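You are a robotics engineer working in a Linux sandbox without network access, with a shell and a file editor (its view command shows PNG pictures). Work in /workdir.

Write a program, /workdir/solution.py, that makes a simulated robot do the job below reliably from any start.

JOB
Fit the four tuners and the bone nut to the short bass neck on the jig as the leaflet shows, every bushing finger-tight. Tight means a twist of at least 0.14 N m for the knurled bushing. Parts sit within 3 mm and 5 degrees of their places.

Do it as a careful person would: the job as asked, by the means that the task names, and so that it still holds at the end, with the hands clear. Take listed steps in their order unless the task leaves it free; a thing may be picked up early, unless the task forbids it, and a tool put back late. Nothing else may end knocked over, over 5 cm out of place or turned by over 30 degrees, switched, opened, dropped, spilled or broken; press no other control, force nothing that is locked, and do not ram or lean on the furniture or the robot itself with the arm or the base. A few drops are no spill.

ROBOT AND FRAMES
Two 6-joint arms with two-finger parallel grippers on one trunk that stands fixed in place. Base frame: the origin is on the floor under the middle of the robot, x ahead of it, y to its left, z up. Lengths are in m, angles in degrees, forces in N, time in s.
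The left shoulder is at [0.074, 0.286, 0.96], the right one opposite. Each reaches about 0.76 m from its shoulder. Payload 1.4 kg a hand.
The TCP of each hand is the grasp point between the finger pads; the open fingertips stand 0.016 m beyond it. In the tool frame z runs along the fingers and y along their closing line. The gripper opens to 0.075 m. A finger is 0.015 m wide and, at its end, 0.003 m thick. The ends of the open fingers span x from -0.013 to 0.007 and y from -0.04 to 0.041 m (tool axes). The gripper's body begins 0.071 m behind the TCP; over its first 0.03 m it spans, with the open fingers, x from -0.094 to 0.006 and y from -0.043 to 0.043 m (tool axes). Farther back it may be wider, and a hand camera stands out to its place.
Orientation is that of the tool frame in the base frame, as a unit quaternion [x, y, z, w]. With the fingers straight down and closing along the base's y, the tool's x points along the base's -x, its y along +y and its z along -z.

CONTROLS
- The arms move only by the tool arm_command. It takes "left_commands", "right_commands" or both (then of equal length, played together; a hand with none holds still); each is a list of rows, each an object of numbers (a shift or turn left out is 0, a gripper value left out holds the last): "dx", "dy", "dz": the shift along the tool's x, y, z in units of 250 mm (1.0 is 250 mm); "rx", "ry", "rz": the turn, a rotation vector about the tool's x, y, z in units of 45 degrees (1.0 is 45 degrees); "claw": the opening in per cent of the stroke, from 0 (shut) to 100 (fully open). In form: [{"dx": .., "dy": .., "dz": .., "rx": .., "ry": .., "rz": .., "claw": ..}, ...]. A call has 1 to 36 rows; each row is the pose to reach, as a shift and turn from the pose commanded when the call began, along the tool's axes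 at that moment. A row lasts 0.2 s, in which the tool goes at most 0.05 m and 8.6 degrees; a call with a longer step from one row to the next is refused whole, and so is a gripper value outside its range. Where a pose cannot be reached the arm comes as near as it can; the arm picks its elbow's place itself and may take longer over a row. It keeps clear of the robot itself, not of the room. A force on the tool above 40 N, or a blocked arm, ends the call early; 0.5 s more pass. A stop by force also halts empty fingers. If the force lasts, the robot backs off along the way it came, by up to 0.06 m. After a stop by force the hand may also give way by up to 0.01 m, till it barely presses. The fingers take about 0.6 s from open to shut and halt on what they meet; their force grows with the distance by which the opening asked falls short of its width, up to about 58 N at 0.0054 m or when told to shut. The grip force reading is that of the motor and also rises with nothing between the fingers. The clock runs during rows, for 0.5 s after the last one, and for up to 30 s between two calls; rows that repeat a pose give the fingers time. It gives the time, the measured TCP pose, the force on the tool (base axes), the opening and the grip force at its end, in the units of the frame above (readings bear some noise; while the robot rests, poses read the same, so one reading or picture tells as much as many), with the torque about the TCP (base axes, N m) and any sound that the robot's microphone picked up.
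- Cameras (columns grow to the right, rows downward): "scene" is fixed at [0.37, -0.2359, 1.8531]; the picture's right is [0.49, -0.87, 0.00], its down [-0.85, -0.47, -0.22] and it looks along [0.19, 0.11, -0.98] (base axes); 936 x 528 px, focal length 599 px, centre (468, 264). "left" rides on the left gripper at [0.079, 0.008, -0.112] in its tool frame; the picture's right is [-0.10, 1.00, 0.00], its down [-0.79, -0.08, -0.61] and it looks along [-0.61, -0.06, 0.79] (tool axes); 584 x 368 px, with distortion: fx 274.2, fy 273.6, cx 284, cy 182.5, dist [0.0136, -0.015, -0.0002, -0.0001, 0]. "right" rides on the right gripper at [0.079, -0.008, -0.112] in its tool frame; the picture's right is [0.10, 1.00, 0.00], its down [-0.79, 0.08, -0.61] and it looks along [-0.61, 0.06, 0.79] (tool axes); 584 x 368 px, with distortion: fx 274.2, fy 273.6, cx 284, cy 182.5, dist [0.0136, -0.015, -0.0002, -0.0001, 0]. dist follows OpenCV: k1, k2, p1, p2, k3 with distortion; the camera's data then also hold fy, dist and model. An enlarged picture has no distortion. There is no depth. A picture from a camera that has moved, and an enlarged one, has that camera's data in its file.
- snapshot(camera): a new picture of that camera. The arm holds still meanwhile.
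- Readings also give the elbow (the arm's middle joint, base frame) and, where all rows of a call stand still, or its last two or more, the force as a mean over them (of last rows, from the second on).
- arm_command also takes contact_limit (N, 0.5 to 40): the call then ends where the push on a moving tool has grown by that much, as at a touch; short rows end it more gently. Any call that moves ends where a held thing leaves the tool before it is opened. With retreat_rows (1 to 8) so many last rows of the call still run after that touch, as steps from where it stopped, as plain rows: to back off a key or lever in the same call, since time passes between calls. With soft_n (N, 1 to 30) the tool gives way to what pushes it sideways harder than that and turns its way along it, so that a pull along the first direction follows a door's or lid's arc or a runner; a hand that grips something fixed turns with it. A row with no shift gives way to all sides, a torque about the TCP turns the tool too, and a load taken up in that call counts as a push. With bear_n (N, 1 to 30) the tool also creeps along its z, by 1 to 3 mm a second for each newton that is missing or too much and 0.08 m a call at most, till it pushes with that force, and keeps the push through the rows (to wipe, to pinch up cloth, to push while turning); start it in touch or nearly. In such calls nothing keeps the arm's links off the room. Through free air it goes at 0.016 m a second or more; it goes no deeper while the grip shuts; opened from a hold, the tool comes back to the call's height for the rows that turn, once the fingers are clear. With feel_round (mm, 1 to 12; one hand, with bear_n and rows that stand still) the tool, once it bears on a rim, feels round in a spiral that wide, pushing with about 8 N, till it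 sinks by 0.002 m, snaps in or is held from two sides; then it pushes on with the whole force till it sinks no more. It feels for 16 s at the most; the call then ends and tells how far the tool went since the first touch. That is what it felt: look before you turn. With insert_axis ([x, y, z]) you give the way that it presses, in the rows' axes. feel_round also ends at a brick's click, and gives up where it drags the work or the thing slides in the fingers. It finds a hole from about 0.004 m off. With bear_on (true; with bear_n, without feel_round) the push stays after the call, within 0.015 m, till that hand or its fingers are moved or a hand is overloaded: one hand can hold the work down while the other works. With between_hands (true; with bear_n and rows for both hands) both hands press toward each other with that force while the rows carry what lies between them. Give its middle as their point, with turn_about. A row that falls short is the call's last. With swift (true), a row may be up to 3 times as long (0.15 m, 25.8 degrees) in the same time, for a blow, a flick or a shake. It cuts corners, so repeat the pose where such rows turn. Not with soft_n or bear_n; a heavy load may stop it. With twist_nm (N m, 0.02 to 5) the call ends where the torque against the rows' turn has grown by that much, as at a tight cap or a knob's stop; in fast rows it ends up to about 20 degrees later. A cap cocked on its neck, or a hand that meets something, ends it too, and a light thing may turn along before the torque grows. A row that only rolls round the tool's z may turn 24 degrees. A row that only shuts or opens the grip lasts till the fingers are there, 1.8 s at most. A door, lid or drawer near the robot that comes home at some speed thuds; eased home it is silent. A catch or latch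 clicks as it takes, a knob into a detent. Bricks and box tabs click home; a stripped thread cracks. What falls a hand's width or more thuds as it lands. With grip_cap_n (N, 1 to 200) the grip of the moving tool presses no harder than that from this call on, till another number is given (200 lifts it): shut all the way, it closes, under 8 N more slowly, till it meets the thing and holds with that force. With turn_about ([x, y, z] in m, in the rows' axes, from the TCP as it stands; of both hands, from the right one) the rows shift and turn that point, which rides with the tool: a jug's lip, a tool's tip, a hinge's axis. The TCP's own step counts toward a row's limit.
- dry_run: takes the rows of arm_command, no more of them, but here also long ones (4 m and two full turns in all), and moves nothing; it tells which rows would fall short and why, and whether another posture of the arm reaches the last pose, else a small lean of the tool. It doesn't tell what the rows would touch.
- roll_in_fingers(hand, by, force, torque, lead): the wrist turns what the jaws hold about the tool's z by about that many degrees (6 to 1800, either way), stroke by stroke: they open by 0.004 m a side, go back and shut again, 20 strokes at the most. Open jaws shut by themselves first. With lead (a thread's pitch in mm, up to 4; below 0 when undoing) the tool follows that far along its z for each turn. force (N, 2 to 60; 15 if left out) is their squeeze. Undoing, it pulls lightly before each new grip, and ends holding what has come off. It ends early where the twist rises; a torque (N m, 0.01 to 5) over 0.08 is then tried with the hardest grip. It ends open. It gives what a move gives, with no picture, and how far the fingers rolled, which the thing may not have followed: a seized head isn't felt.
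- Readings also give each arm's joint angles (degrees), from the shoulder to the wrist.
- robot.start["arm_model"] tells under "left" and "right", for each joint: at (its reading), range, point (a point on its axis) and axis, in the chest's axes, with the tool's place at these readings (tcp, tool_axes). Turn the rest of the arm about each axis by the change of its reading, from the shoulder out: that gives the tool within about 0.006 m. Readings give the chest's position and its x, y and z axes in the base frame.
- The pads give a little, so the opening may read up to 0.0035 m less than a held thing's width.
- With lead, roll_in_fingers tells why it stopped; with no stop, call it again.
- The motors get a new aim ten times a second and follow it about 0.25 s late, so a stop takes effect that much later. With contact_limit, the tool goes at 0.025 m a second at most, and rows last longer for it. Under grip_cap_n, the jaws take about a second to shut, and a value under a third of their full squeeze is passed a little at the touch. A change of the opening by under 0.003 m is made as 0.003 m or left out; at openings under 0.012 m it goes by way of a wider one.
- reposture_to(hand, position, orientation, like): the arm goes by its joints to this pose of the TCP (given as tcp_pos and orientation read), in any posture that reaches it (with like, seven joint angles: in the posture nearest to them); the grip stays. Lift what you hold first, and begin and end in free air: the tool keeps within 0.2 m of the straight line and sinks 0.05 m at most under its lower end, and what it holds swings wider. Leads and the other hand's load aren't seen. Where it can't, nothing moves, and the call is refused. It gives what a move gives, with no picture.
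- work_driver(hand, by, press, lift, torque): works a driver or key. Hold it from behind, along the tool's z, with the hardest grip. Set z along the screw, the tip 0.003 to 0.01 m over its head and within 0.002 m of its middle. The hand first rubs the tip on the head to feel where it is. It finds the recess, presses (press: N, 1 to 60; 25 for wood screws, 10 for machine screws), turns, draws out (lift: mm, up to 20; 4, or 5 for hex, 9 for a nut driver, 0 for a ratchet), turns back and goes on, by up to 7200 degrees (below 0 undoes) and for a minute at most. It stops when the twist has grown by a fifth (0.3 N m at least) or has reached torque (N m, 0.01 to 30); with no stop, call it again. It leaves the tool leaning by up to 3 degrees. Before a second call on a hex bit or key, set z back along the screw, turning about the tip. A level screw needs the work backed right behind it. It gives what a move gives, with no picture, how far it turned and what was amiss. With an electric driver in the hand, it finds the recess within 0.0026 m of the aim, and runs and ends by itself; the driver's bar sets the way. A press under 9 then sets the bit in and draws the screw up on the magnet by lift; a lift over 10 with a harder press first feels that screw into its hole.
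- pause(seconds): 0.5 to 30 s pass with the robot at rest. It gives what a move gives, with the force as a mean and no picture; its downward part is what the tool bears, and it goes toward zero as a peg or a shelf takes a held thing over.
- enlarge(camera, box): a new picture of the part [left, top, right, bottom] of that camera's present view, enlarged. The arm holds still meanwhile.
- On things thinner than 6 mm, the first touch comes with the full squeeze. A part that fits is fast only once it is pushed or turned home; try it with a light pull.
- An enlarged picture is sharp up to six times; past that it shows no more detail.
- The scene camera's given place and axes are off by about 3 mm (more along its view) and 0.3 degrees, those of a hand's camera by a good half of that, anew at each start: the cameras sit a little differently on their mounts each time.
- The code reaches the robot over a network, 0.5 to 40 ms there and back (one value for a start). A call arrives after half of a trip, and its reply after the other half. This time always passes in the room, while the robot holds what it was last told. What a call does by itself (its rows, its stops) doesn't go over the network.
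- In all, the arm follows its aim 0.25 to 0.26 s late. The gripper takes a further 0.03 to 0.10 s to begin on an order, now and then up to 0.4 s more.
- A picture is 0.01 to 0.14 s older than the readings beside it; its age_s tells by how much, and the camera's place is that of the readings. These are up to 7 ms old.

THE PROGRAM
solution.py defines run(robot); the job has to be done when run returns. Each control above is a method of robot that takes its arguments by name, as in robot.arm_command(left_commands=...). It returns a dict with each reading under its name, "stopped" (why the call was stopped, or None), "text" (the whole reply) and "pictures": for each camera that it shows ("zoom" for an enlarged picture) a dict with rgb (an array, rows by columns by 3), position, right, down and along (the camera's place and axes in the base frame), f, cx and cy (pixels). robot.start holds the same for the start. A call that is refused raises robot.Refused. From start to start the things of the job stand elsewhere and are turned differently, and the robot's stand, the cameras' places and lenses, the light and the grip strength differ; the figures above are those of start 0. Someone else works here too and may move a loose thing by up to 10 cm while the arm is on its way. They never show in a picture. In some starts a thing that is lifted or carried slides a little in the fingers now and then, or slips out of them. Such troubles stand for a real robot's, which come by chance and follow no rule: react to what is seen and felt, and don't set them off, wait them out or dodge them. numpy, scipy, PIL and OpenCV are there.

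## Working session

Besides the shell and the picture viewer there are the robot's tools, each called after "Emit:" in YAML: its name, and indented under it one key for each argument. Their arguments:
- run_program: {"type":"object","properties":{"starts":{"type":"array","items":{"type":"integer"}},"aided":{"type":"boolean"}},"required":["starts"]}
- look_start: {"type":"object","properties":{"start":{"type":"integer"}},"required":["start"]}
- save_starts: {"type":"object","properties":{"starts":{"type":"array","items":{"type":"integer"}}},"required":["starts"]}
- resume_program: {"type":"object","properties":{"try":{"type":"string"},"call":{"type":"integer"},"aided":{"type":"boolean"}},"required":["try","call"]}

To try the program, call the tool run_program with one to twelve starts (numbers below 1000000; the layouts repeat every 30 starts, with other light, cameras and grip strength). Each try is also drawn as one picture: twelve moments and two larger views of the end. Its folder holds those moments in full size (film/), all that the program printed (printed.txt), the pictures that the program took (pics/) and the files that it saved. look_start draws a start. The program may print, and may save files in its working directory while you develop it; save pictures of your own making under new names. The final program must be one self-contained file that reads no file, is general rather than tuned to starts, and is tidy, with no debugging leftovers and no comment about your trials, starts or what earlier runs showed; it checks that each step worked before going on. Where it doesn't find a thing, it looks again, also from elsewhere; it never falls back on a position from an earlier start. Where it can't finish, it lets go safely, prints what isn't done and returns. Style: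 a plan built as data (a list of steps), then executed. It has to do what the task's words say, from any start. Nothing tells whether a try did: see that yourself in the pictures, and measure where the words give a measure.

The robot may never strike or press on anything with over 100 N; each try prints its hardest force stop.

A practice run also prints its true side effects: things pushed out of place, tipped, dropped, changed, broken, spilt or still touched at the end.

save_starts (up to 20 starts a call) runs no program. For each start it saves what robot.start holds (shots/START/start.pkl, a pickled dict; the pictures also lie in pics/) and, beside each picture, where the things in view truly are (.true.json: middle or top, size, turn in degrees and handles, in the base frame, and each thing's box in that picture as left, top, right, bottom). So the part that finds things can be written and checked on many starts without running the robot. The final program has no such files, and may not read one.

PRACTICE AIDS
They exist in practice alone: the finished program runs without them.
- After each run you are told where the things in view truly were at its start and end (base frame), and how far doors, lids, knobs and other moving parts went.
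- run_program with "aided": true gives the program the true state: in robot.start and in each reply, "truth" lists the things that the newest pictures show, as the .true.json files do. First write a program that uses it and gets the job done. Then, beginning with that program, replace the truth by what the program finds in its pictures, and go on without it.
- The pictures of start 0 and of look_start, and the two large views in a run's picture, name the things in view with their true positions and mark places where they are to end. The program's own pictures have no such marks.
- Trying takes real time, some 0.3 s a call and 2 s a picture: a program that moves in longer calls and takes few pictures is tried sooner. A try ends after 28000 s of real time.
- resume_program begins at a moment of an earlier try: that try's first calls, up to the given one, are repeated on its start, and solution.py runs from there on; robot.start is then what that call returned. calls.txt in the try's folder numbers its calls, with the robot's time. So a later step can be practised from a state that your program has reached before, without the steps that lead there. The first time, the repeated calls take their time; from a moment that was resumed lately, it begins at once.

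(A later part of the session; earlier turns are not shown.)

```bash
cd /workdir; for d in runs/047_start*; do echo "== $d"; grep -hE "STROKE f200|SWEEP|STRESS|CAM OUT|TILT|pull F|HALT|PRINT b|twist None" $d/log.txt | sed -E 's/STROKE //; s/ trim \[[^]]*\]//; s/\[\(0, [^]]*\]//; s/short //' | cut -c1-150; done
```

```text
== runs/047_start157
[217 315s] SWEEP left lean 44 yaw 72..-72
[300 625s] f200 w 19.8 start [-0.1 -0.  -0.3] 1 end [-0.8 -0.9 -2.3] h -0.1 twist 0.25
[305 634s] f200 w 19.5 start [-1.1  0.1  0.1] 1 end [ 0.9  0.4 -0.2] h 0.5 twist 0.28
[309 637s] TILT tight 0 [0.592, 0.101, 0.779] 
[309 637s] SWEEP left lean 44 yaw 72..-72
[313 644s] STRESS
[320 660s] f200 w 19.5 start [ 1.   0.6 -1. ] 2 end [ 0.9  0.7 -0.1] h 0.2 twist 0.27
[328 672s] f200 w 19.8 start [-0.4 -2.2 -1.8] 1 end [-1.7 -1.7 -0.5] h 0.1 twist 0.25
[333 681s] f200 w 19.8 start [-1.   0.8 -1.5] 1 end [ 0.6  0.3 -0.2] h 0.1 twist 0.26
[342 697s] f200 w 19.8 start [-0.4  2.4  2.6] 2 end [ 0.1  0.3 -1. ] h 0.1 twist 0.26
[347 705s] f200 w 19.8 start [ 0.9 -1.   2.6] 1 end [ 0.5  0.7 -0.3] h 0.3 twist 0.27
[351 713s] f200 w 19.8 start [2.  1.5 2.4] 1 end [ 0.7  0.2 -0.8] h 0.1 twist 0.30
[355 721s] f200 w 19.8 start [1.1 1.6 2.3] 1 end [-0.2 -0.6 -0.2] h 0.0 twist 0.29
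[356 721s] TILT stressed 0 [0.592, 0.101, 0.779] 
[356 721s] CAM OUT
[366 742s] f200 w 19.8 start [ 0.9 -0.1  1.2] 4 end [2.2 0.7 0.3] h 0.2 twist 0.10
[378 763s]   HALT time_s: 762.8 | left_tcp_pos: [0.5996, 0.307, 0.8201] | left_orientation: [-0.355, 0.847, 0.125, 0.375] | left_ft_force: [1.7, -1.5,
[382 767s] TILT before 0 [0.592, 0.101, 0.779] 
[386 773s] TILT pressed 0 [0.592, 0.101, 0.779] 
[386 773s] SWEEP left lean 44 yaw 72..-72
[391 779s] f200 w 34.1 start [ 2.9  2.1 -0.2] 3 end [ 4.3 -4.2 -2.9] h -0.2 twist None
[394 787s]   HALT time_s: 787.3 | left_tcp_pos: [0.5998, 0.3078, 0.8202] | left_orientation: [-0.355, 0.848, 0.125, 0.373] | left_ft_force: [0.8, -1.6
[398 791s] TILT before 0 [0.593, 0.101, 0.779] 
[402 798s] TILT pressed 0 [0.593, 0.101, 0.779] 
[402 798s] SWEEP left lean 44 yaw 72..-72
[406 803s] f200 w 34.1 start [ 0.  -0.4  0.7] 1 end [ 3.1 -3.2 -1.4] h -0.0 twist None
[412 814s]   HALT time_s: 814.1 | left_tcp_pos: [0.5987, 0.3055, 0.8184] | left_orientation: [-0.357, 0.847, 0.127, 0.373] | left_ft_force: [2.0, -1.8
[416 818s] TILT before 0 [0.593, 0.101, 0.779] 
[420 825s] TILT pressed 0 [0.593, 0.101, 0.779] 
[420 825s] SWEEP left lean 44 yaw 72..-72
[424 830s] f200 w 33.8 start [ 1.7 -1.5  0.8] 1 end [ 1.4 -4.2 -0.7] h -0.2 twist None
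[427 832s] TILT end 0 [0.593, 0.101, 0.779] 
== runs/047_start162
[308 465s] SWEEP left lean 60 yaw 42..-36
[402 802s] f200 w 19.4 start [ 0.2 -0.5 -0.3] 1 end [ 0.2 -2.5 -0.4] h 0.1 twist 0.06
[411 825s] f200 w 19.4 start [-0.6  1.2 -1. ] 1 end [ 0.6 -3.   0.4] h 0.1 twist 0.46
[414 832s] f200 w 19.8 start [ 0.1  0.5 -0. ] 1 end [ 1.8 -1.7 -0.2] h 0.1 twist 0.43
[418 835s] TILT tight 0 [0.691, 0.152, 0.779] 
[418 835s] SWEEP left lean 64 yaw 42..-36
[422 842s] STRESS
[428 852s] f200 w 19.6 start [0.1 1.7 0.4] 2 end [-1.4 -2.7 -1.3] h -0.4 twist 0.32
[431 859s] f200 w 19.6 start [ 0.5 -0.3  0.8] 1 end [-0.3 -1.9  1.2] h 0.4 twist 0.50
[434 865s] f200 w 19.6 start [-0.4 -1.1 -0.5] 1 end [-1.  -2.6 -0.9] h -0.0 twist 0.56
[439 873s] f200 w 19.6 start [-0.1  0.4 -1.5] 1 end [-1.2 -3.  -0.9] h -0.4 twist 0.54
[444 881s] f200 w 19.4 start [-1.3  0.7 -0.6] 1 end [-0.3 -2.9  0.3] h -0.3 twist 0.53
[450 892s] f200 w 19.4 start [0.8 0.4 2.5] 2 end [ 0.3 -2.5  0.8] h -0.6 twist 0.22
[456 901s] f200 w 19.4 start [-0.3 -2.   1.2] 1 end [-1.7 -3.6 -1.2] h -0.5 twist 0.24
[457 901s] TILT stressed 2 [0.69, 0.152, 0.779] 
[457 901s] CAM OUT
[460 907s]   HALT time_s: 906.9 | left_tcp_pos: [0.6988, 0.2689, 0.7986] | left_orientation: [-0.117, 0.848, 0.075, 0.511] | left_ft_force: [-4.5, -0.
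[464 911s] TILT before 0 [0.694, 0.151, 0.779] 
[468 917s] TILT pressed 0 [0.694, 0.151, 0.779] 
[468 917s] SWEEP left lean 64 yaw 42..-36
[473 923s] f200 w 33.9 start [0.3 0.6 0.5] 1 end [-1.6 -1.1 -5.2] h -0.2 twist None
[477 930s]   HALT time_s: 930.1 | left_tcp_pos: [0.6938, 0.2668, 0.797] | left_orientation: [-0.127, 0.851, 0.078, 0.503] | left_ft_force: [-4.3, 0.0,
[481 934s] TILT before 0 [0.694, 0.152, 0.779] 
[485 940s] TILT pressed 0 [0.694, 0.152, 0.779] 
[485 940s] SWEEP left lean 64 yaw 42..-36
[489 945s] f200 w 34.1 start [ 1.5 -0.3  0.5] 1 end [-0.9 -0.6 -3.1] h -0.2 twist None
[497 960s]   HALT time_s: 959.5 | left_tcp_pos: [0.6997, 0.2671, 0.8016] | left_orientation: [-0.125, 0.846, 0.068, 0.514] | left_ft_force: [-1.6, -1.
[501 963s] TILT before 0 [0.694, 0.152, 0.779] 
[505 969s] TILT pressed 0 [0.694, 0.152, 0.779] 
[505 969s] SWEEP left lean 64 yaw 42..-36
[509 975s] f200 w 33.7 start [-0.4  2.1  0.2] 3 end [ 0.4 -2.7  3.3] h -0.2 twist None
[513 982s]   HALT time_s: 981.6 | left_tcp_pos: [0.6961, 0.2628, 0.7994] | left_orientation: [-0.183, 0.835, 0.106, 0.507] | left_ft_force: [-2.5, 0.0
[517 985s] TILT before 0 [0.694, 0.152, 0.779] 
[521 992s] TILT pressed 0 [0.694, 0.152, 0.779] 
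[521 992s] SWEEP left lean 64 yaw 42..-36
[525 997s] f200 w 34.1 start [ 0.1 -2.6  0.3] 1 end [-1.   1.8 -4.4] h -0.3 twist None
[528 1000s] TILT end 0 [0.694, 0.152, 0.779] 
== runs/047_start168
[290 412s] SWEEP left lean 60 yaw 36..-48
[381 750s] f200 w 19.4 start [-0.9  0.4  0.7] 1 end [-2.5 -0.5 -1.6] h 0.7 twist 0.37
[388 760s] f200 w 19.8 start [ 0.8 -1.4 -1.3] 1 end [ 0.3 -0.3 -0.3] h 0.7 twist 0.27
[392 763s] TILT tight 0 [0.693, 0.052, 0.779] 
[392 763s] SWEEP left lean 60 yaw 36..-48
[396 770s] STRESS
[401 778s] f200 w 19.8 start [-1.2 -1.8  1.3] 1 end [ 0.2  0.2 -1. ] h 0.6 twist 0.27
[407 788s] f200 w 19.8 start [-0.5  1.7  0.9] 2 end [ 0.2 -0.  -1. ] h 0.5 twist 0.22
[414 798s] f200 w 19.8 start [ 0.2 -1.1 -0.7] 1 end [-0.2 -0.1 -0.2] h 0.5 twist 0.25
[420 807s] f200 w 19.8 start [-0.8  0.5 -2. ] 1 end [ 0.3 -0.1 -0.8] h 0.4 twist 0.22
[424 813s] f200 w 19.8 start [ 0.5 -1.6  0.2] 1 end [-1.5  0.1 -0.6] h 0.5 twist 0.29
[429 821s] f200 w 19.8 start [ 0.6 -0.2 -1.6] 1 end [ 0.7 -0.1 -0.4] h 0.5 twist 0.37
[434 829s] f200 w 19.6 start [ 0.6 -1.3  0.4] 1 end [-1.  -0.  -0.7] h 0.5 twist 0.34
[435 829s] TILT stressed 0 [0.693, 0.052, 0.779] 
[435 829s] CAM OUT
[438 834s] f200 w 19.2 start [-0.4 -0.1 -0.8] 1 end [-0.4 -0.  -1.6] h 0.5 twist 0.36
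[441 840s] f200 w 19.1 start [-0.9 -0.2  0. ] 1 end [ 0.3  0.2 -1.6] h 0.4 twist 0.14
[446 848s] f200 w 19.2 start [-0.3 -0.5  1. ] 1 end [-0.9 -0.6 -0.9] h 0.5 twist 0.34
[452 856s] TILT before 0 [0.694, 0.052, 0.779] 
[456 862s] TILT pressed 0 [0.694, 0.052, 0.779] 
[456 862s] SWEEP left lean 60 yaw 36..-48
[460 867s] f200 w 33.8 start [0.1 0.1 0.5] 1 end [ 2.2 -3.4 -2.7] h -0.7 twist None
[463 870s] TILT end 0 [0.694, 0.052, 0.779] 
== runs/047_start190
[150 264s]   HALT time_s: 264.4 | left_tcp_pos: [0.5683, 0.0972, 0.8859] | left_orientation: [0.723, 0.614, 0.008, 0.317] | left_ft_force: [-0.9, 0.2,
[248 406s] SWEEP left lean 48 yaw 60..-48
[311 658s] f200 w 19.9 start [ 0.8 -0.6  0. ] 1 end [-0.8 -0.2 -2. ] h 0.2 twist 0.03
[317 677s] f200 w 19.9 start [ 0.  -0.3 -0. ] 1 end [-0.8 -0.2 -1.8] h -0.3 twist 0.26
[321 684s] f200 w 19.3 start [0.2 0.3 1.2] 1 end [ 0.9  0.5 -1.1] h 0.1 twist 0.28
[325 687s] TILT tight 0 [0.644, 0.152, 0.779] 
[325 687s] SWEEP left lean 48 yaw 60..-48
[330 694s] STRESS
[336 704s] f200 w 19.3 start [-0.3 -2.1 -0.2] 1 end [ 1.8  0.3 -0. ] h -0.1 twist 0.26
[342 714s] f200 w 19.3 start [2.  1.7 1.4] 2 end [ 0.  -1.  -0.7] h -0.2 twist 0.35
[348 723s] f200 w 19.6 start [-1.  -1.4 -0.8] 1 end [-0.6 -1.5 -0.3] h -0.2 twist 0.13
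[356 735s] f200 w 19.6 start [-0.3 -0.5  1.7] 1 end [ 0.1 -0.9 -0.2] h -0.1 twist 0.18
[361 743s] f200 w 19.6 start [-0.   0.6 -1.4] 1 end [-0.1 -0.9 -0.7] h -0.0 twist 0.24
[365 750s] f200 w 19.6 start [-1.3  0.2 -1.9] 1 end [ 1.6  0.4 -0.2] h -0.3 twist 0.34
[370 758s] f200 w 19.6 start [ 0.4 -0.8  1.3] 1 end [ 0.2 -0.6 -0.3] h -0.2 twist 0.34
[371 758s] TILT stressed 0 [0.644, 0.152, 0.779] 
[371 758s] CAM OUT
[375 764s] f200 w 19.3 start [-1.8 -0.3 -0.9] 1 end [ 2.1  0.7 -0.9] h -0.1 twist 0.20
[378 770s] f200 w 19.3 start [ 0.3 -0.4 -0. ] 1 end [ 1.3  0.3 -0.6] h -0.2 twist 0.25
[381 776s]   HALT time_s: 775.5 | left_tcp_pos: [0.6447, 0.3595, 0.813] | left_orientation: [-0.239, 0.88, 0.136, 0.388] | left_ft_force: [-0.2, -1.5,
[385 779s] TILT before 0 [0.644, 0.152, 0.779] 
[389 786s] TILT pressed 0 [0.644, 0.152, 0.779] 
[389 786s] SWEEP left lean 48 yaw 60..-48
[393 790s] f200 w 33.9 start [ 0.1  0.6 -0.7] 1 end [-1.  -2.2 -3.1] h -0.1 twist None
[399 800s]   HALT time_s: 799.9 | left_tcp_pos: [0.6455, 0.3596, 0.8144] | left_orientation: [-0.244, 0.877, 0.13, 0.393] | left_ft_force: [1.3, -1.4,
[403 804s] TILT before 0 [0.645, 0.152, 0.779] 
[407 810s] TILT pressed 0 [0.645, 0.152, 0.779] 
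[407 810s] SWEEP left lean 48 yaw 60..-48
[412 816s] f200 w 33.9 start [2.  0.4 1.4] 1 end [ 1.  -2.7 -3.4] h -0.2 twist None
[415 819s] TILT end 0 [0.645, 0.152, 0.779] 
== runs/047_start191
[302 466s] SWEEP left lean 64 yaw 36..-36
[399 762s] f200 w 19.7 start [ 0.5 -0.5  1.4] 1 end [ 0.  -1.3 -0.5] h 0.2 twist 0.08
[408 788s] f200 w 19.4 start [0.5 1.  0.2] 1 end [ 1.3 -2.   0.2] h 0.7 twist 0.11
[414 803s] f200 w 19.3 start [-0.4  0.3 -0. ] 1 end [ 0.4 -2.6  0.1] h -0.2 twist 0.28
[417 809s] f200 w 19.4 start [-0.2  0.9 -0.4] 1 end [ 1.1 -2.2 -0.7] h -0.2 twist 0.49
[421 812s] TILT tight 0 [0.692, 0.051, 0.779] 
[421 812s] SWEEP left lean 64 yaw 36..-36
[425 818s] STRESS
[434 832s] f200 w 19.7 start [-0.4  2.3 -2.5] 2 end [ 1.4 -2.3 -1. ] h -0.4 twist 0.43
[438 839s] f200 w 19.7 start [ 0.  -3.   0.6] 1 end [ 1.8 -2.3 -0.4] h 0.1 twist 0.49
[445 849s] f200 w 19.7 start [-1.2 -0.6 -1.9] 1 end [ 1.8 -2.3 -0.1] h 0.3 twist 0.51
[449 856s] f200 w 19.4 start [ 0.6 -0.5 -1.3] 1 end [ 1.3 -2.5  0.1] h -0.2 twist 0.42
[453 862s] f200 w 19.4 start [ 0.7 -2.1  0.5] 1 end [ 0.6 -2.5  0.2] h -0.2 twist 0.40
[460 872s] f200 w 19.3 start [ 0.6  0.4 -1.1] 1 end [ 0.6 -2.6  0.1] h -0.3 twist 0.32
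[466 882s] f200 w 19.2 start [-0.7  0.6  1.8] 1 end [ 0.1 -2.6 -0.6] h -0.3 twist 0.33
[467 882s] TILT stressed 0 [0.691, 0.051, 0.779] 
[467 882s] CAM OUT
[471 888s]   HALT time_s: 888.4 | left_tcp_pos: [0.6975, 0.2159, 0.7977] | left_orientation: [-0.057, 0.857, 0.067, 0.507] | left_ft_force: [-3.3, -1.
[475 892s] TILT before 0 [0.694, 0.051, 0.779] 
[479 898s] TILT pressed 0 [0.694, 0.051, 0.779] 
[479 898s] SWEEP left lean 64 yaw 36..-36
[482 902s] f200 w 34.2 start [ 1.1 -0.3  1.2] 1 end [-1.2 -2.6  0.3] h 0.0 twist None
[485 908s]   HALT time_s: 908.5 | left_tcp_pos: [0.6982, 0.2145, 0.7984] | left_orientation: [-0.072, 0.856, 0.074, 0.507] | left_ft_force: [-2.7, -0.
[489 912s] TILT before 0 [0.695, 0.051, 0.779] 
[493 918s] TILT pressed 0 [0.695, 0.051, 0.779] 
[493 918s] SWEEP left lean 64 yaw 36..-36
[497 924s] f200 w 34.4 start [-0.7  0.9 -0.4] 1 end [-0.4 -1.1 -0.8] h -0.1 twist None
[501 931s]   HALT time_s: 930.8 | left_tcp_pos: [0.6931, 0.2142, 0.7956] | left_orientation: [-0.091, 0.857, 0.096, 0.498] | left_ft_force: [-2.8, -0.
[505 934s] TILT before 0 [0.695, 0.051, 0.779] 
[509 941s] TILT pressed 0 [0.695, 0.051, 0.779] 
[509 941s] SWEEP left lean 64 yaw 36..-36
[513 946s] f200 w 33.8 start [0.6 2.2 1.6] 1 end [-0.4 -0.7  1. ] h -0.1 twist None
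[516 951s]   HALT time_s: 951.3 | left_tcp_pos: [0.6947, 0.2123, 0.7974] | left_orientation: [-0.141, 0.846, 0.122, 0.499] | left_ft_force: [0.3, -1.6
[520 955s] TILT before 0 [0.695, 0.051, 0.779] 
[524 961s] TILT pressed 0 [0.695, 0.051, 0.779] 
[524 961s] SWEEP left lean 64 yaw 36..-36
[528 966s] f200 w 33.8 start [0.  0.  0.5] 1 end [ 0.3 -1.4  0. ] h -0.2 twist None
[531 969s] TILT end 0 [0.695, 0.051, 0.779] 
== runs/047_start193
[188 290s] SWEEP left lean 44 yaw 78..-60
[240 527s] f200 w 19.6 start [ 0.2 -0.4 -0.4] 1 end [-0.4 -0.5 -1.3] h 0.1 twist 0.10
[248 544s] TILT before 0 [0.593, 0.101, 0.779] 
[252 552s] TILT pressed 0 [0.593, 0.101, 0.779] 
[252 552s] SWEEP left lean 44 yaw 78..-60
[256 557s] f20 long w 34.3 start [0.1 2.7 2.5] 2 end [ 2.5 -0.3 -0.8] h -0.1 twist None
[262 570s] f200 w 19.6 start [0.6 0.5 1.9] 2 end [ 0.4 -1.5 -0.3] h 0.1 twist 0.07
[265 581s]   HALT time_s: 581.3 | left_tcp_pos: [0.6101, 0.3636, 0.8103] | left_orientation: [0.453, 0.804, -0.201, 0.329] | left_ft_force: [-0.4, 0.0
[269 585s] TILT before 0 [0.593, 0.102, 0.779] 
[273 593s] TILT pressed 0 [0.593, 0.102, 0.779] 
[273 593s] SWEEP left lean 44 yaw 78..-60
[277 598s] f20 long w 34.3 start [ 0.6 -0.9 -0.1] 1 end [ 2.2 -0.8 -1.8] h 0.5 twist None
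[285 612s] f200 w 19.8 start [ 0.6 -0.3  1.6] 1 end [-1.4 -2.1 -2.3] h -0.0 twist 0.30
[289 619s] f200 w 19.6 start [ 0.3 -1.1 -0.6] 1 end [ 0.6 -0.4 -0.7] h -0.2 twist 0.49
[293 622s] TILT tight 0 [0.592, 0.102, 0.779] 
[293 622s] SWEEP left lean 44 yaw 78..-60
[296 629s] STRESS
[302 640s] f200 w 19.4 start [ 0.4 -2.3  0.4] 1 end [-0.6 -0.8  0.1] h -0.0 twist 0.50
[306 648s] f200 w 19.4 start [-0.4 -1.7 -1.1] 1 end [-0.5 -0.5  0.1] h -0.1 twist 0.45
[311 657s] f200 w 19.4 start [ 0.1  0.1 -1.6] 1 end [-1.2 -1.7 -0.8] h -0.1 twist 0.41
[314 664s] f200 w 19.4 start [ 0.5 -0.1  0.3] 1 end [-0.6 -0.6 -0.1] h -0.0 twist 0.39
[318 672s] f200 w 19.4 start [-0.9 -0.8 -1.1] 1 end [-0.8 -0.5 -0. ] h -0.2 twist 0.15
[321 680s] f200 w 19.6 start [ 0.2 -0.6  0.1] 1 end [-0.8 -0.8 -0.5] h -0.2 twist 0.21
[325 687s] f200 w 19.8 start [-1.6  0.6  0.3] 1 end [-2.1 -2.  -0. ] h -0.2 twist 0.33
[326 687s] TILT stressed 1 [0.591, 0.102, 0.779] [(1, 0.63, 0.784), (0, 0.63, 0.784), (0, 0.629, 0.784), (0, 0.63, 0.784)]
[326 687s] CAM OUT
[329 694s] f200 w 19.8 start [ 0.6 -0.5  0.4] 1 end [-0.9 -0.1 -0.5] h -0.3 twist 0.39
[334 703s] f200 w 19.6 start [-0.5 -2.6 -2.7] 1 end [-0.4  0.   0.2] h -0.3 twist 0.44
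[337 710s]   HALT time_s: 709.7 | left_tcp_pos: [0.6038, 0.3536, 0.8102] | left_orientation: [-0.405, 0.837, 0.153, 0.334] | left_ft_force: [-1.2, 0.4
[341 714s] TILT before 0 [0.591, 0.102, 0.779] 
[345 720s] TILT pressed 0 [0.592, 0.102, 0.779] 
[345 720s] SWEEP left lean 44 yaw 78..-60
[349 725s] f200 w 33.9 start [-0.1  0.1  0. ] 1 end [ 3.6 -3.1  1.7] h 0.4 twist None
[354 738s]   HALT time_s: 737.6 | left_tcp_pos: [0.6012, 0.3519, 0.8069] | left_orientation: [-0.409, 0.836, 0.156, 0.332] | left_ft_force: [-0.7, -0.
[358 741s] TILT before 0 [0.592, 0.102, 0.779] 
[362 748s] TILT pressed 0 [0.593, 0.102, 0.779] 
[362 748s] SWEEP left lean 44 yaw 78..-60
[366 753s] f200 w 33.9 start [ 0.2  0.8 -0.4] 2 end [ 6.3 -5.   0.6] h 0.5 twist None
[369 756s] TILT end 0 [0.593, 0.102, 0.779] 
== runs/047_start194
[224 319s] SWEEP left lean 48 yaw 54..-60
[294 624s] f200 w 19.8 start [-0.1 -0.4 -1. ] 1 end [-0.2 -0.7  0. ] h -0.1 twist 0.09
[297 636s]   HALT time_s: 636.3 | left_tcp_pos: [0.6627, 0.2676, 0.8053] | left_orientation: [0.474, 0.791, -0.179, 0.344] | left_ft_force: [0.4, -0.7
[301 640s] TILT before 0 [0.641, 0.101, 0.779] 
[305 648s] TILT pressed 0 [0.641, 0.101, 0.779] 
[305 648s] SWEEP left lean 48 yaw 54..-60
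[309 653s] f20 long w 33.8 start [-0.5  0.3  0.1] 1 end [ 0.8  0.5 -2.4] h -0.2 twist None
[313 662s] f200 w 19.2 start [ 0.2 -2.9 -2.2] 1 end [ 0.1 -1.3 -0.6] h -0.0 twist 0.43
[318 673s] f200 w 19.5 start [-2.4  2.1 -2.1] 1 end [ 0.2 -1.7  0.2] h -0.1 twist 0.23
[321 680s] f200 w 19.5 start [ 0.8 -0.6  0.1] 1 end [ 0.1 -1.   0. ] h 0.1 twist 0.36
[325 683s] TILT tight 0 [0.641, 0.102, 0.779] 
[325 683s] SWEEP left lean 52 yaw 54..-60
[328 689s] STRESS
[334 702s] f200 w 19.5 start [-0.1  1.7 -1.2] 2 end [-0.  -1.7  0. ] h -0.1 twist 0.13
[338 710s] f200 w 19.5 start [-1.   0.9 -1.7] 1 end [-0.3 -1.7  0.2] h -0.1 twist 0.16
[343 719s] f200 w 19.5 start [-1.1 -0.1 -1.5] 1 end [-0.4 -1.9 -0.7] h -0.1 twist 0.11
[346 726s] f200 w 19.5 start [-0.8 -0.2 -0.6] 1 end [-0.4 -1.6 -1. ] h -0.1 twist 0.13
[349 732s] f200 w 19.5 start [-0.3  0.  -0.2] 1 end [-0.5 -1.5 -0.4] h -0.0 twist 0.09
[352 739s] f200 w 19.5 start [ 0.1  0.3 -0.7] 1 end [ 0.3 -1.1 -0.7] h -0.1 twist 0.14
[355 746s] f200 w 19.5 start [0.1 0.4 0.2] 1 end [ 0.5 -1.1  0.1] h 0.1 twist 0.12
[356 746s] TILT stressed 0 [0.64, 0.102, 0.779] 
[356 746s] CAM OUT
[361 755s]   HALT time_s: 754.8 | left_tcp_pos: [0.6456, 0.2642, 0.8113] | left_orientation: [-0.19, 0.877, 0.133, 0.421] | left_ft_force: [-2.1, -0.9
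[365 759s] TILT before 0 [0.643, 0.102, 0.779] 
[369 765s] TILT pressed 0 [0.643, 0.102, 0.779] 
[369 765s] SWEEP left lean 52 yaw 54..-60
[372 769s] f200 w 33.8 start [0.  0.1 1.1] 1 end [-1.6  1.3 -5.3] h -0.3 twist None
[377 778s]   HALT time_s: 778.3 | left_tcp_pos: [0.6433, 0.2579, 0.8082] | left_orientation: [-0.212, 0.873, 0.14, 0.417] | left_ft_force: [-2.4, -0.3
[381 782s] TILT before 0 [0.643, 0.102, 0.779] 
[385 789s] TILT pressed 0 [0.643, 0.102, 0.779] 
[385 789s] SWEEP left lean 52 yaw 54..-60
[388 792s] f200 w 34.1 start [-0.3 -2.9  0.3] 1 end [-1.2 -0.5 -5. ] h -0.2 twist None
[392 800s]   HALT time_s: 800.3 | left_tcp_pos: [0.6432, 0.257, 0.8083] | left_orientation: [-0.221, 0.871, 0.133, 0.418] | left_ft_force: [-2.7, -0.3
[396 804s] TILT before 0 [0.644, 0.102, 0.779] 
[400 811s] TILT pressed 0 [0.644, 0.102, 0.779] 
[400 811s] SWEEP left lean 52 yaw 54..-60
[404 815s] f200 w 34.4 start [-0.1  1.1 -0.5] 1 end [-0.4 -1.7 -2.1] h -0.2 twist None
[408 823s]   HALT time_s: 823.2 | left_tcp_pos: [0.6493, 0.258, 0.8208] | left_orientation: [-0.272, 0.85, 0.147, 0.426] | left_ft_force: [-2.2, 0.9, 
[412 827s] TILT before 0 [0.644, 0.102, 0.779] 
[416 834s] TILT pressed 0 [0.644, 0.102, 0.779] 
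[416 834s] SWEEP left lean 52 yaw 54..-60
[419 837s] f200 w 33.5 start [ 0.1 -1.6 -0.9] 1 end [-1.7 -2.2 -3.9] h -0.3 twist None
[422 840s] TILT end 0 [0.644, 0.102, 0.779] 
== runs/047_start195
[227 352s] SWEEP left lean 52 yaw 42..-36
[316 632s] f200 w 19.7 start [ 1.1 -0.3 -0.8] 1 end [ 0.4 -1.  -1.6] h 0.2 twist 0.04
[324 650s] f200 w 19.4 start [-1.5  0.4  0. ] 1 end [ 0.2 -1.2 -0.3] h -0.0 twist 0.21
[327 656s] f200 w 19.4 start [ 0.8 -0.9 -0.2] 1 end [-0.5 -1.2 -1.1] h -0.1 twist 0.46
[335 667s]   HALT time_s: 666.8 | left_tcp_pos: [0.7074, 0.3181, 0.821] | left_orientation: [-0.271, 0.84, 0.099, 0.46] | left_ft_force: [-1.7, 0.3, -
[339 671s] TILT before 0 [0.693, 0.152, 0.779] 
[343 676s] TILT pressed 0 [0.693, 0.152, 0.779] 
[343 676s] SWEEP left lean 52 yaw 42..-36
[347 681s] f200 w 34.3 start [-1.1  1.1 -0.6] 1 end [-2.3  0.3 -6.2] h -0.2 twist None
[352 691s] f200 w 19.4 start [ 0.3  1.  -0.7] 2 end [-0.1 -2.6 -1.5] h -0.2 twist 0.55
[356 694s] TILT tight 0 [0.693, 0.152, 0.779] 
[356 694s] SWEEP left lean 52 yaw 42..-36
[359 699s] STRESS
[365 708s] f200 w 19.7 start [-0.4 -1.8 -1.6] 1 end [ 1.1 -0.9 -0. ] h 0.0 twist 0.49
[370 716s] f200 w 19.4 start [ 0.6 -2.6 -2.9] 1 end [ 1.7 -0.5 -0.1] h -0.0 twist 0.46
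[375 725s] f200 w 19.0 start [-0.9 -1.7 -2.2] 1 end [ 1.9 -0.8  0. ] h -0.0 twist 0.49
[381 734s] f200 w 19.0 start [-0.1 -1.9 -1.6] 1 end [ 0.4 -1.2 -0.2] h -0.0 twist 0.44
[384 740s] f200 w 19.0 start [ 0.3 -0.2 -0.8] 1 end [-0.1 -1.3 -2.2] h -0.1 twist 0.40
[387 745s] f200 w 19.0 start [-0.2 -0.2 -0.2] 1 end [-0.2 -1.2 -1.4] h 0.0 twist 0.45
[391 752s] f200 w 19.4 start [-0.5 -0.5 -1.2] 1 end [ 1.  -1.1  0.3] h 0.2 twist 0.22
[392 752s] TILT stressed 0 [0.692, 0.152, 0.779] 
[392 752s] CAM OUT
[395 758s] f200 w 19.0 start [ 0.7 -0.5 -0.5] 1 end [ 2.2 -0.5 -1.6] h -0.1 twist 0.27
[398 764s] f200 w 19.0 start [-0.5 -0.7  0.2] 1 end [ 1.7 -0.4 -0.7] h -0.1 twist 0.29
[401 770s]   HALT time_s: 770.1 | left_tcp_pos: [0.6946, 0.3178, 0.8191] | left_orientation: [-0.157, 0.878, 0.053, 0.449] | left_ft_force: [-4.1, -1.
[405 774s] TILT before 0 [0.693, 0.152, 0.779] 
[409 780s] TILT pressed 0 [0.693, 0.152, 0.779] 
[409 780s] SWEEP left lean 52 yaw 42..-36
[414 785s] f200 w 34.3 start [-0.2  0.5  0.6] 1 end [-2.1 -2.2 -7.5] h -0.4 twist None
[418 792s]   HALT time_s: 792.4 | left_tcp_pos: [0.6937, 0.3169, 0.8186] | left_orientation: [-0.159, 0.879, 0.049, 0.447] | left_ft_force: [-1.9, -0.
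[422 796s] TILT before 0 [0.693, 0.152, 0.779] 
[426 802s] TILT pressed 0 [0.693, 0.152, 0.779] 
[426 802s] SWEEP left lean 52 yaw 42..-36
[430 807s] f200 w 34.3 start [0.3 1.8 1.3] 1 end [-2.2 -2.8 -2.5] h -0.4 twist None
[433 810s] TILT end 0 [0.693, 0.152, 0.779] 
== runs/047_start196
[207 319s] SWEEP left lean 48 yaw 78..-66
[288 621s]   HALT time_s: 620.7 | left_tcp_pos: [0.616, 0.3767, 0.8145] | left_orientation: [0.458, 0.779, -0.2, 0.379] | left_ft_force: [1.5, 0.3, 0.
[292 624s] TILT before 0 [0.594, 0.202, 0.779] 
[296 632s] TILT pressed 0 [0.594, 0.202, 0.779] 
[296 632s] SWEEP left lean 48 yaw 78..-66
[300 636s] f20 long w 34.4 start [-1.   0.4 -0.4] 1 end [-3.4  1.2 -6.9] h -0.2 twist None
[306 648s] f200 w 19.8 start [-0.1 -0.2 -2.3] 1 end [ 1.  -0.8 -0.6] h 0.3 twist 0.22
[314 660s] f200 w 19.8 start [-0.1 -0.5 -2.7] 1 end [ 0.8 -0.3 -0.6] h 0.4 twist 0.33
[318 667s] f200 w 19.5 start [ 1.  -0.1  1.7] 1 end [ 0.4 -0.6 -0. ] h 0.4 twist 0.29
[322 670s] TILT tight 0 [0.593, 0.202, 0.779] 
[322 670s] SWEEP left lean 40 yaw 78..-60
[326 677s] STRESS
[333 691s] f200 w 19.5 start [2.4 1.  0.1] 2 end [ 1.3  0.4 -0.3] h 0.2 twist 0.39
[339 700s] f200 w 19.5 start [-0.3 -0.4 -1.9] 1 end [0.9 0.7 0.2] h 0.5 twist 0.34
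[342 707s] f200 w 19.5 start [-0.1 -0.4 -0.4] 1 end [-0.4 -1.1 -0.7] h 0.4 twist 0.40
[350 719s] f200 w 19.5 start [ 0.3 -1.3 -1.7] 1 end [ 0.2 -0.6 -0.7] h 0.3 twist 0.35
[353 726s] f200 w 19.5 start [ 1.  -0.  -0.7] 1 end [-0.  -0.7 -1.2] h 0.5 twist 0.34
[356 732s] f200 w 19.5 start [-0.3  0.3 -0.8] 1 end [ 0.1 -0.9 -1.1] h 0.7 twist 0.32
[362 742s] f200 w 19.5 start [-0.6  1.4 -0.2] 1 end [ 0.8 -0.2 -0.4] h 0.3 twist 0.37
[363 742s] TILT stressed 0 [0.593, 0.201, 0.779] 
[363 742s] CAM OUT
[369 752s] f200 w 19.2 start [ 0.7 -1.2  0.6] 1 end [ 1.   0.7 -0.6] h 0.3 twist 0.30
[373 759s]   HALT time_s: 758.6 | left_tcp_pos: [0.6011, 0.3663, 0.811] | left_orientation: [-0.406, 0.85, 0.141, 0.304] | left_ft_force: [2.5, -2.4, 
[377 762s] TILT before 0 [0.593, 0.201, 0.779] 
[381 769s] TILT pressed 0 [0.593, 0.201, 0.779] 
[381 769s] SWEEP left lean 40 yaw 78..-60
[385 774s] f200 w 33.5 start [-1.5 -1.7 -1.8] 1 end [ 3.1 -2.3  0.8] h -0.1 twist None
[389 782s] f200 w 19.2 start [2.  0.9 1.5] 1 end [ 0.9  0.4 -0.3] h 0.3 twist 0.31
[395 791s]   HALT time_s: 790.6 | left_tcp_pos: [0.6059, 0.3605, 0.8083] | left_orientation: [-0.573, 0.757, 0.195, 0.249] | left_ft_force: [-1.7, -0.
[399 794s] TILT before 0 [0.593, 0.202, 0.779] 
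[403 802s] TILT pressed 0 [0.593, 0.202, 0.779] 
[403 802s] SWEEP left lean 40 yaw 78..-60
[408 808s] f200 w 33.8 start [ 0.2 -2.1 -0.1] 1 end [-0.1 -4.2 -5.6] h 0.0 twist None
[411 810s] TILT end 0 [0.593, 0.202, 0.779] 
== runs/047_start197
[207 322s] SWEEP left lean 60 yaw 36..-42
[303 634s] f200 w 19.1 start [-0.2  0.2  0.6] 1 end [-1.9 -1.8 -1.6] h 0.4 twist 0.34
[307 640s] f200 w 19.3 start [-0.8  0.2 -1.3] 1 end [ 0.5 -1.6 -1.1] h 0.9 twist 0.59
[311 644s] TILT tight 0 [0.691, 0.102, 0.779] 
[311 644s] SWEEP left lean 60 yaw 36..-42
[314 649s] STRESS
[323 664s] f200 w 19.3 start [ 0.5 -0.1  1.7] 3 end [ 1.  -2.7  0.9] h 0.3 twist 0.47
[331 675s] f200 w 19.3 start [ 1.2 -2.9 -1.3] 1 end [ 0.6 -2.2  0.4] h 0.3 twist 0.28
[337 684s] f200 w 19.3 start [ 0.  -1.4  0.6] 1 end [-0.5 -1.7 -0.1] h 0.3 twist 0.25
[340 690s] f200 w 19.3 start [ 0.3 -0.7 -0.4] 1 end [-0.6 -1.7 -1.2] h 0.4 twist 0.25
[351 706s] f200 w 19.3 start [1.7 0.8 1.5] 3 end [-1.  -3.2 -0.9] h -0.1 twist 0.24
[354 712s] f200 w 19.3 start [-0.2 -0.9  0.9] 1 end [-1.3 -2.  -0.2] h 0.5 twist 0.26
[358 719s] f200 w 19.3 start [ 0.4 -1.1 -0.8] 1 end [-1.5 -2.  -1.1] h 0.4 twist 0.27
[359 719s] TILT stressed 1 [0.69, 0.102, 0.779] 
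[359 719s] CAM OUT
[365 728s]   HALT time_s: 727.8 | left_tcp_pos: [0.6977, 0.3665, 0.8169] | left_orientation: [-0.018, 0.863, 0.052, 0.501] | left_ft_force: [-0.4, 1.0
[369 731s] TILT before 0 [0.693, 0.102, 0.779] 
[373 737s] TILT pressed 0 [0.693, 0.102, 0.779] 
[373 737s] SWEEP left lean 60 yaw 36..-42
[377 742s] f200 w 34.0 start [-0.5 -0.9  1.3] 1 end [-2.9 -3.6 -5.3] h -0.5 twist None
[380 748s]   HALT time_s: 748.0 | left_tcp_pos: [0.6962, 0.3653, 0.8146] | left_orientation: [-0.017, 0.863, 0.057, 0.501] | left_ft_force: [-0.1, 0.4
[384 752s] TILT before 0 [0.694, 0.102, 0.779] 
[388 758s] TILT pressed 0 [0.694, 0.102, 0.779] 
[388 758s] SWEEP left lean 60 yaw 36..-42
[392 763s] f200 w 34.0 start [-0.4  0.7  0.8] 1 end [-1.3 -1.9 -7.4] h -0.3 twist None
[395 769s]   HALT time_s: 768.8 | left_tcp_pos: [0.6951, 0.3605, 0.8127] | left_orientation: [-0.016, 0.866, 0.053, 0.498] | left_ft_force: [-5.5, -0.
[399 773s] TILT before 0 [0.694, 0.102, 0.779] 
[403 778s] TILT pressed 0 [0.694, 0.102, 0.779] 
[403 778s] SWEEP left lean 60 yaw 36..-42
[407 783s] f200 w 33.6 start [0.8 1.1 0.1] 1 end [-2.4 -2.4 -5.7] h -0.5 twist None
[411 790s]   HALT time_s: 790.1 | left_tcp_pos: [0.6933, 0.3532, 0.8123] | left_orientation: [-0.06, 0.864, 0.076, 0.494] | left_ft_force: [-4.0, -1.3
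[415 794s] TILT before 0 [0.694, 0.102, 0.779] 
[419 800s] TILT pressed 0 [0.694, 0.102, 0.779] 
[419 800s] SWEEP left lean 60 yaw 36..-42
[423 805s] f200 w 34.5 start [1.3 0.6 0.4] 1 end [-4.8 -3.3 -7.4] h -0.5 twist None
[426 808s] TILT end 0 [0.694, 0.102, 0.779] 
== runs/047_start198
[211 317s] SWEEP left lean 60 yaw 36..-48
[309 657s] f200 w 19.4 start [-0.6 -0.7 -1.5] 1 end [-1.5 -0.5 -1.6] h 0.4 twist 0.22
[315 666s] f200 w 19.4 start [ 0.9 -0.4 -1. ] 1 end [-0.2 -0.8 -0.2] h 0.9 twist 0.39
[320 673s] f200 w 19.3 start [-1.3 -0.3 -2.4] 1 end [-1.  -0.8  0.2] h 0.8 twist 0.22
[323 678s] f200 w 19.7 start [ 0.2 -0.1  0.1] 1 end [-3.1 -1.1 -1.2] h 0.5 twist 0.48
[327 681s] TILT tight 0 [0.69, 0.052, 0.779] 
[327 681s] SWEEP left lean 60 yaw 36..-48
[331 688s] STRESS
[336 696s] f200 w 19.4 start [ 1.  -2.3  2.9] 1 end [-0.8 -0.5  0.3] h 0.5 twist 0.48
[342 704s] f200 w 19.3 start [ 1.7 -0.3 -1.3] 1 end [-0.5 -1.1  0.6] h 0.5 twist 0.43
[345 710s] f200 w 19.2 start [ 0.  -0.5 -0. ] 1 end [-2.  -1.2 -1.1] h 0.7 twist 0.39
[348 716s] f200 w 19.2 start [ 0.3 -0.2 -0.3] 1 end [-2.5 -1.  -1.5] h 0.6 twist 0.33
[351 722s] f200 w 19.2 start [-0.1 -0.6 -0.2] 1 end [-2.2 -1.3 -0.8] h 0.5 twist 0.35
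[354 727s] f200 w 19.2 start [-0.2 -0.2 -0.7] 1 end [-2.2 -1.1 -2.1] h 0.5 twist 0.32
[359 735s] f200 w 19.3 start [0.2 1.3 0.7] 1 end [-1.3 -1.2 -0.6] h 0.5 twist 0.32
[360 735s] TILT stressed 0 [0.69, 0.052, 0.779] 
[360 735s] CAM OUT
[365 743s] f200 w 18.5 start [-2.3 -0.3 -1. ] 1 end [ 2.9 -0.4 -0.3] h 0.6 twist 0.05
[368 749s]   HALT time_s: 748.7 | left_tcp_pos: [0.6883, 0.3063, 0.83] | left_orientation: [-0.06, 0.84, 0.029, 0.539] | left_ft_force: [-4.9, -1.8, 3
[372 752s] TILT before 0 [0.694, 0.052, 0.779] 
[376 759s] TILT pressed 0 [0.694, 0.052, 0.779] 
[376 759s] SWEEP left lean 60 yaw 36..-48
[380 764s] f200 w 33.7 start [-0.5 -0.1  0.3] 1 end [-0.9 -2.7 -4.6] h -0.5 twist None
[386 773s]   HALT time_s: 773.4 | left_tcp_pos: [0.6874, 0.307, 0.8296] | left_orientation: [-0.061, 0.84, 0.031, 0.538] | left_ft_force: [-3.8, -0.3,
[390 777s] TILT before 0 [0.694, 0.052, 0.779] 
[394 784s] TILT pressed 0 [0.694, 0.052, 0.779] 
[394 784s] SWEEP left lean 60 yaw 36..-48
[398 789s] f200 w 33.7 start [0.4 1.3 2.4] 1 end [ 1.7 -2.2 -1.4] h -0.8 twist None
[405 802s]   HALT time_s: 801.5 | left_tcp_pos: [0.6865, 0.3025, 0.8276] | left_orientation: [-0.108, 0.837, 0.057, 0.533] | left_ft_force: [-4.2, -0.
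[409 805s] TILT before 0 [0.694, 0.052, 0.779] 
[413 812s] TILT pressed 0 [0.694, 0.052, 0.779] 
[413 812s] SWEEP left lean 60 yaw 36..-48
[417 817s] f200 w 33.6 start [ 0.1  0.5 -0.3] 3 end [-0.1 -4.1 -2.6] h -0.7 twist None
[420 820s] TILT end 0 [0.694, 0.052, 0.779] 
== runs/047_start199
[233 347s] SWEEP left lean 52 yaw 54..-66
[290 631s] TILT before 0 [0.643, 0.101, 0.779] 
[294 639s] TILT pressed 0 [0.643, 0.101, 0.779] 
[294 639s] SWEEP left lean 52 yaw 54..-66
[298 644s] f20 long w 34.1 start [-0.3 -0.6 -0.6] 1 end [-0.7 -1.5 -4.7] h 0.7 twist None
[304 656s] f200 w 19.8 start [ 0.6 -2.5  0.2] 1 end [ 0.8 -0.2 -0.3] h 0.9 twist 0.09
[313 690s] TILT before 0 [0.643, 0.101, 0.779] 
[317 698s] TILT pressed 0 [0.643, 0.101, 0.779] 
[317 698s] SWEEP left lean 52 yaw 54..-66
[321 703s] f20 long w 34.1 start [ 0.   0.8 -0.1] 1 end [-3.9 -1.5 -5.9] h 0.3 twist None
[330 729s] f200 w 19.5 start [0.2 2.2 0.5] 3 end [ 1.7 -1.3 -1.8] h 0.4 twist 0.08
[342 775s] f200 w 19.5 start [-0.2 -0.4 -1.4] 1 end [ 1.6 -1.3 -1.4] h 0.0 twist 0.43
[345 784s] f200 w 19.2 start [-0.4 -0.9 -0.6] 1 end [ 0.2 -1.1 -2.2] h -0.0 twist 0.28
[349 786s] TILT tight 0 [0.643, 0.101, 0.779] 
[349 786s] SWEEP left lean 52 yaw 48..-66
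[353 793s] STRESS
[362 812s] f200 w 19.8 start [ 0.3 -1.1  0.5] 4 end [-0.3 -2.2 -2.1] h -0.1 twist 0.36
[365 818s] f200 w 19.8 start [-0.7 -0.5  0.7] 1 end [ 0.5 -1.4 -0.5] h 0.4 twist 0.38
[370 827s] f200 w 19.8 start [-1.8 -1.9 -2.1] 1 end [ 0.5 -1.4 -0.6] h 0.3 twist 0.34
[373 833s] f200 w 19.5 start [ 0.7 -0.5  0.1] 1 end [ 1.2 -0.8 -0.7] h 0.0 twist 0.40
[376 839s] f200 w 19.5 start [-0.6 -0.9  0.2] 1 end [ 0.7 -1.1 -1.1] h -0.0 twist 0.37
[379 846s] f200 w 19.5 start [0.3 0.5 0.3] 1 end [ 1.2 -0.8 -0.7] h -0.0 twist 0.39
[384 854s] f200 w 19.2 start [ 1.8 -1.   0.5] 1 end [ 1.6 -0.9  0. ] h 0.1 twist 0.40
[385 854s] TILT stressed 0 [0.643, 0.101, 0.779] 
[385 854s] CAM OUT
[390 862s] f200 w 19.2 start [ 0.2 -0.2  1.3] 1 end [ 2.2 -0.3  0. ] h -0.0 twist 0.33
[394 869s]   HALT time_s: 869.4 | left_tcp_pos: [0.642, 0.2213, 0.8146] | left_orientation: [-0.22, 0.869, 0.089, 0.435] | left_ft_force: [0.8, -3.2, 
[398 873s] TILT before 0 [0.643, 0.101, 0.779] 
[402 880s] TILT pressed 0 [0.643, 0.101, 0.779] 
[402 880s] SWEEP left lean 52 yaw 48..-66
[406 885s] f200 w 34.4 start [ 0.7 -0.8  1. ] 1 end [-0.8 -1.4 -6.3] h 0.0 twist None
[412 895s] f200 w 19.2 start [ 1.3 -2.9 -0.3] 1 end [ 1.5 -0.2  0.3] h -0.1 twist 0.30
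[415 901s]   HALT time_s: 900.9 | left_tcp_pos: [0.649, 0.2175, 0.8263] | left_orientation: [-0.282, 0.846, 0.101, 0.441] | left_ft_force: [-3.4, 1.1,
[419 905s] TILT before 0 [0.643, 0.101, 0.779] 
[423 912s] TILT pressed 0 [0.643, 0.101, 0.779] 
[423 912s] SWEEP left lean 52 yaw 48..-66
[427 917s] f200 w 34.1 start [0.2 0.3 0.3] 1 end [ 0.1 -2.6 -3.9] h -0.0 twist None
[430 920s] TILT end 0 [0.643, 0.101, 0.779] 
```

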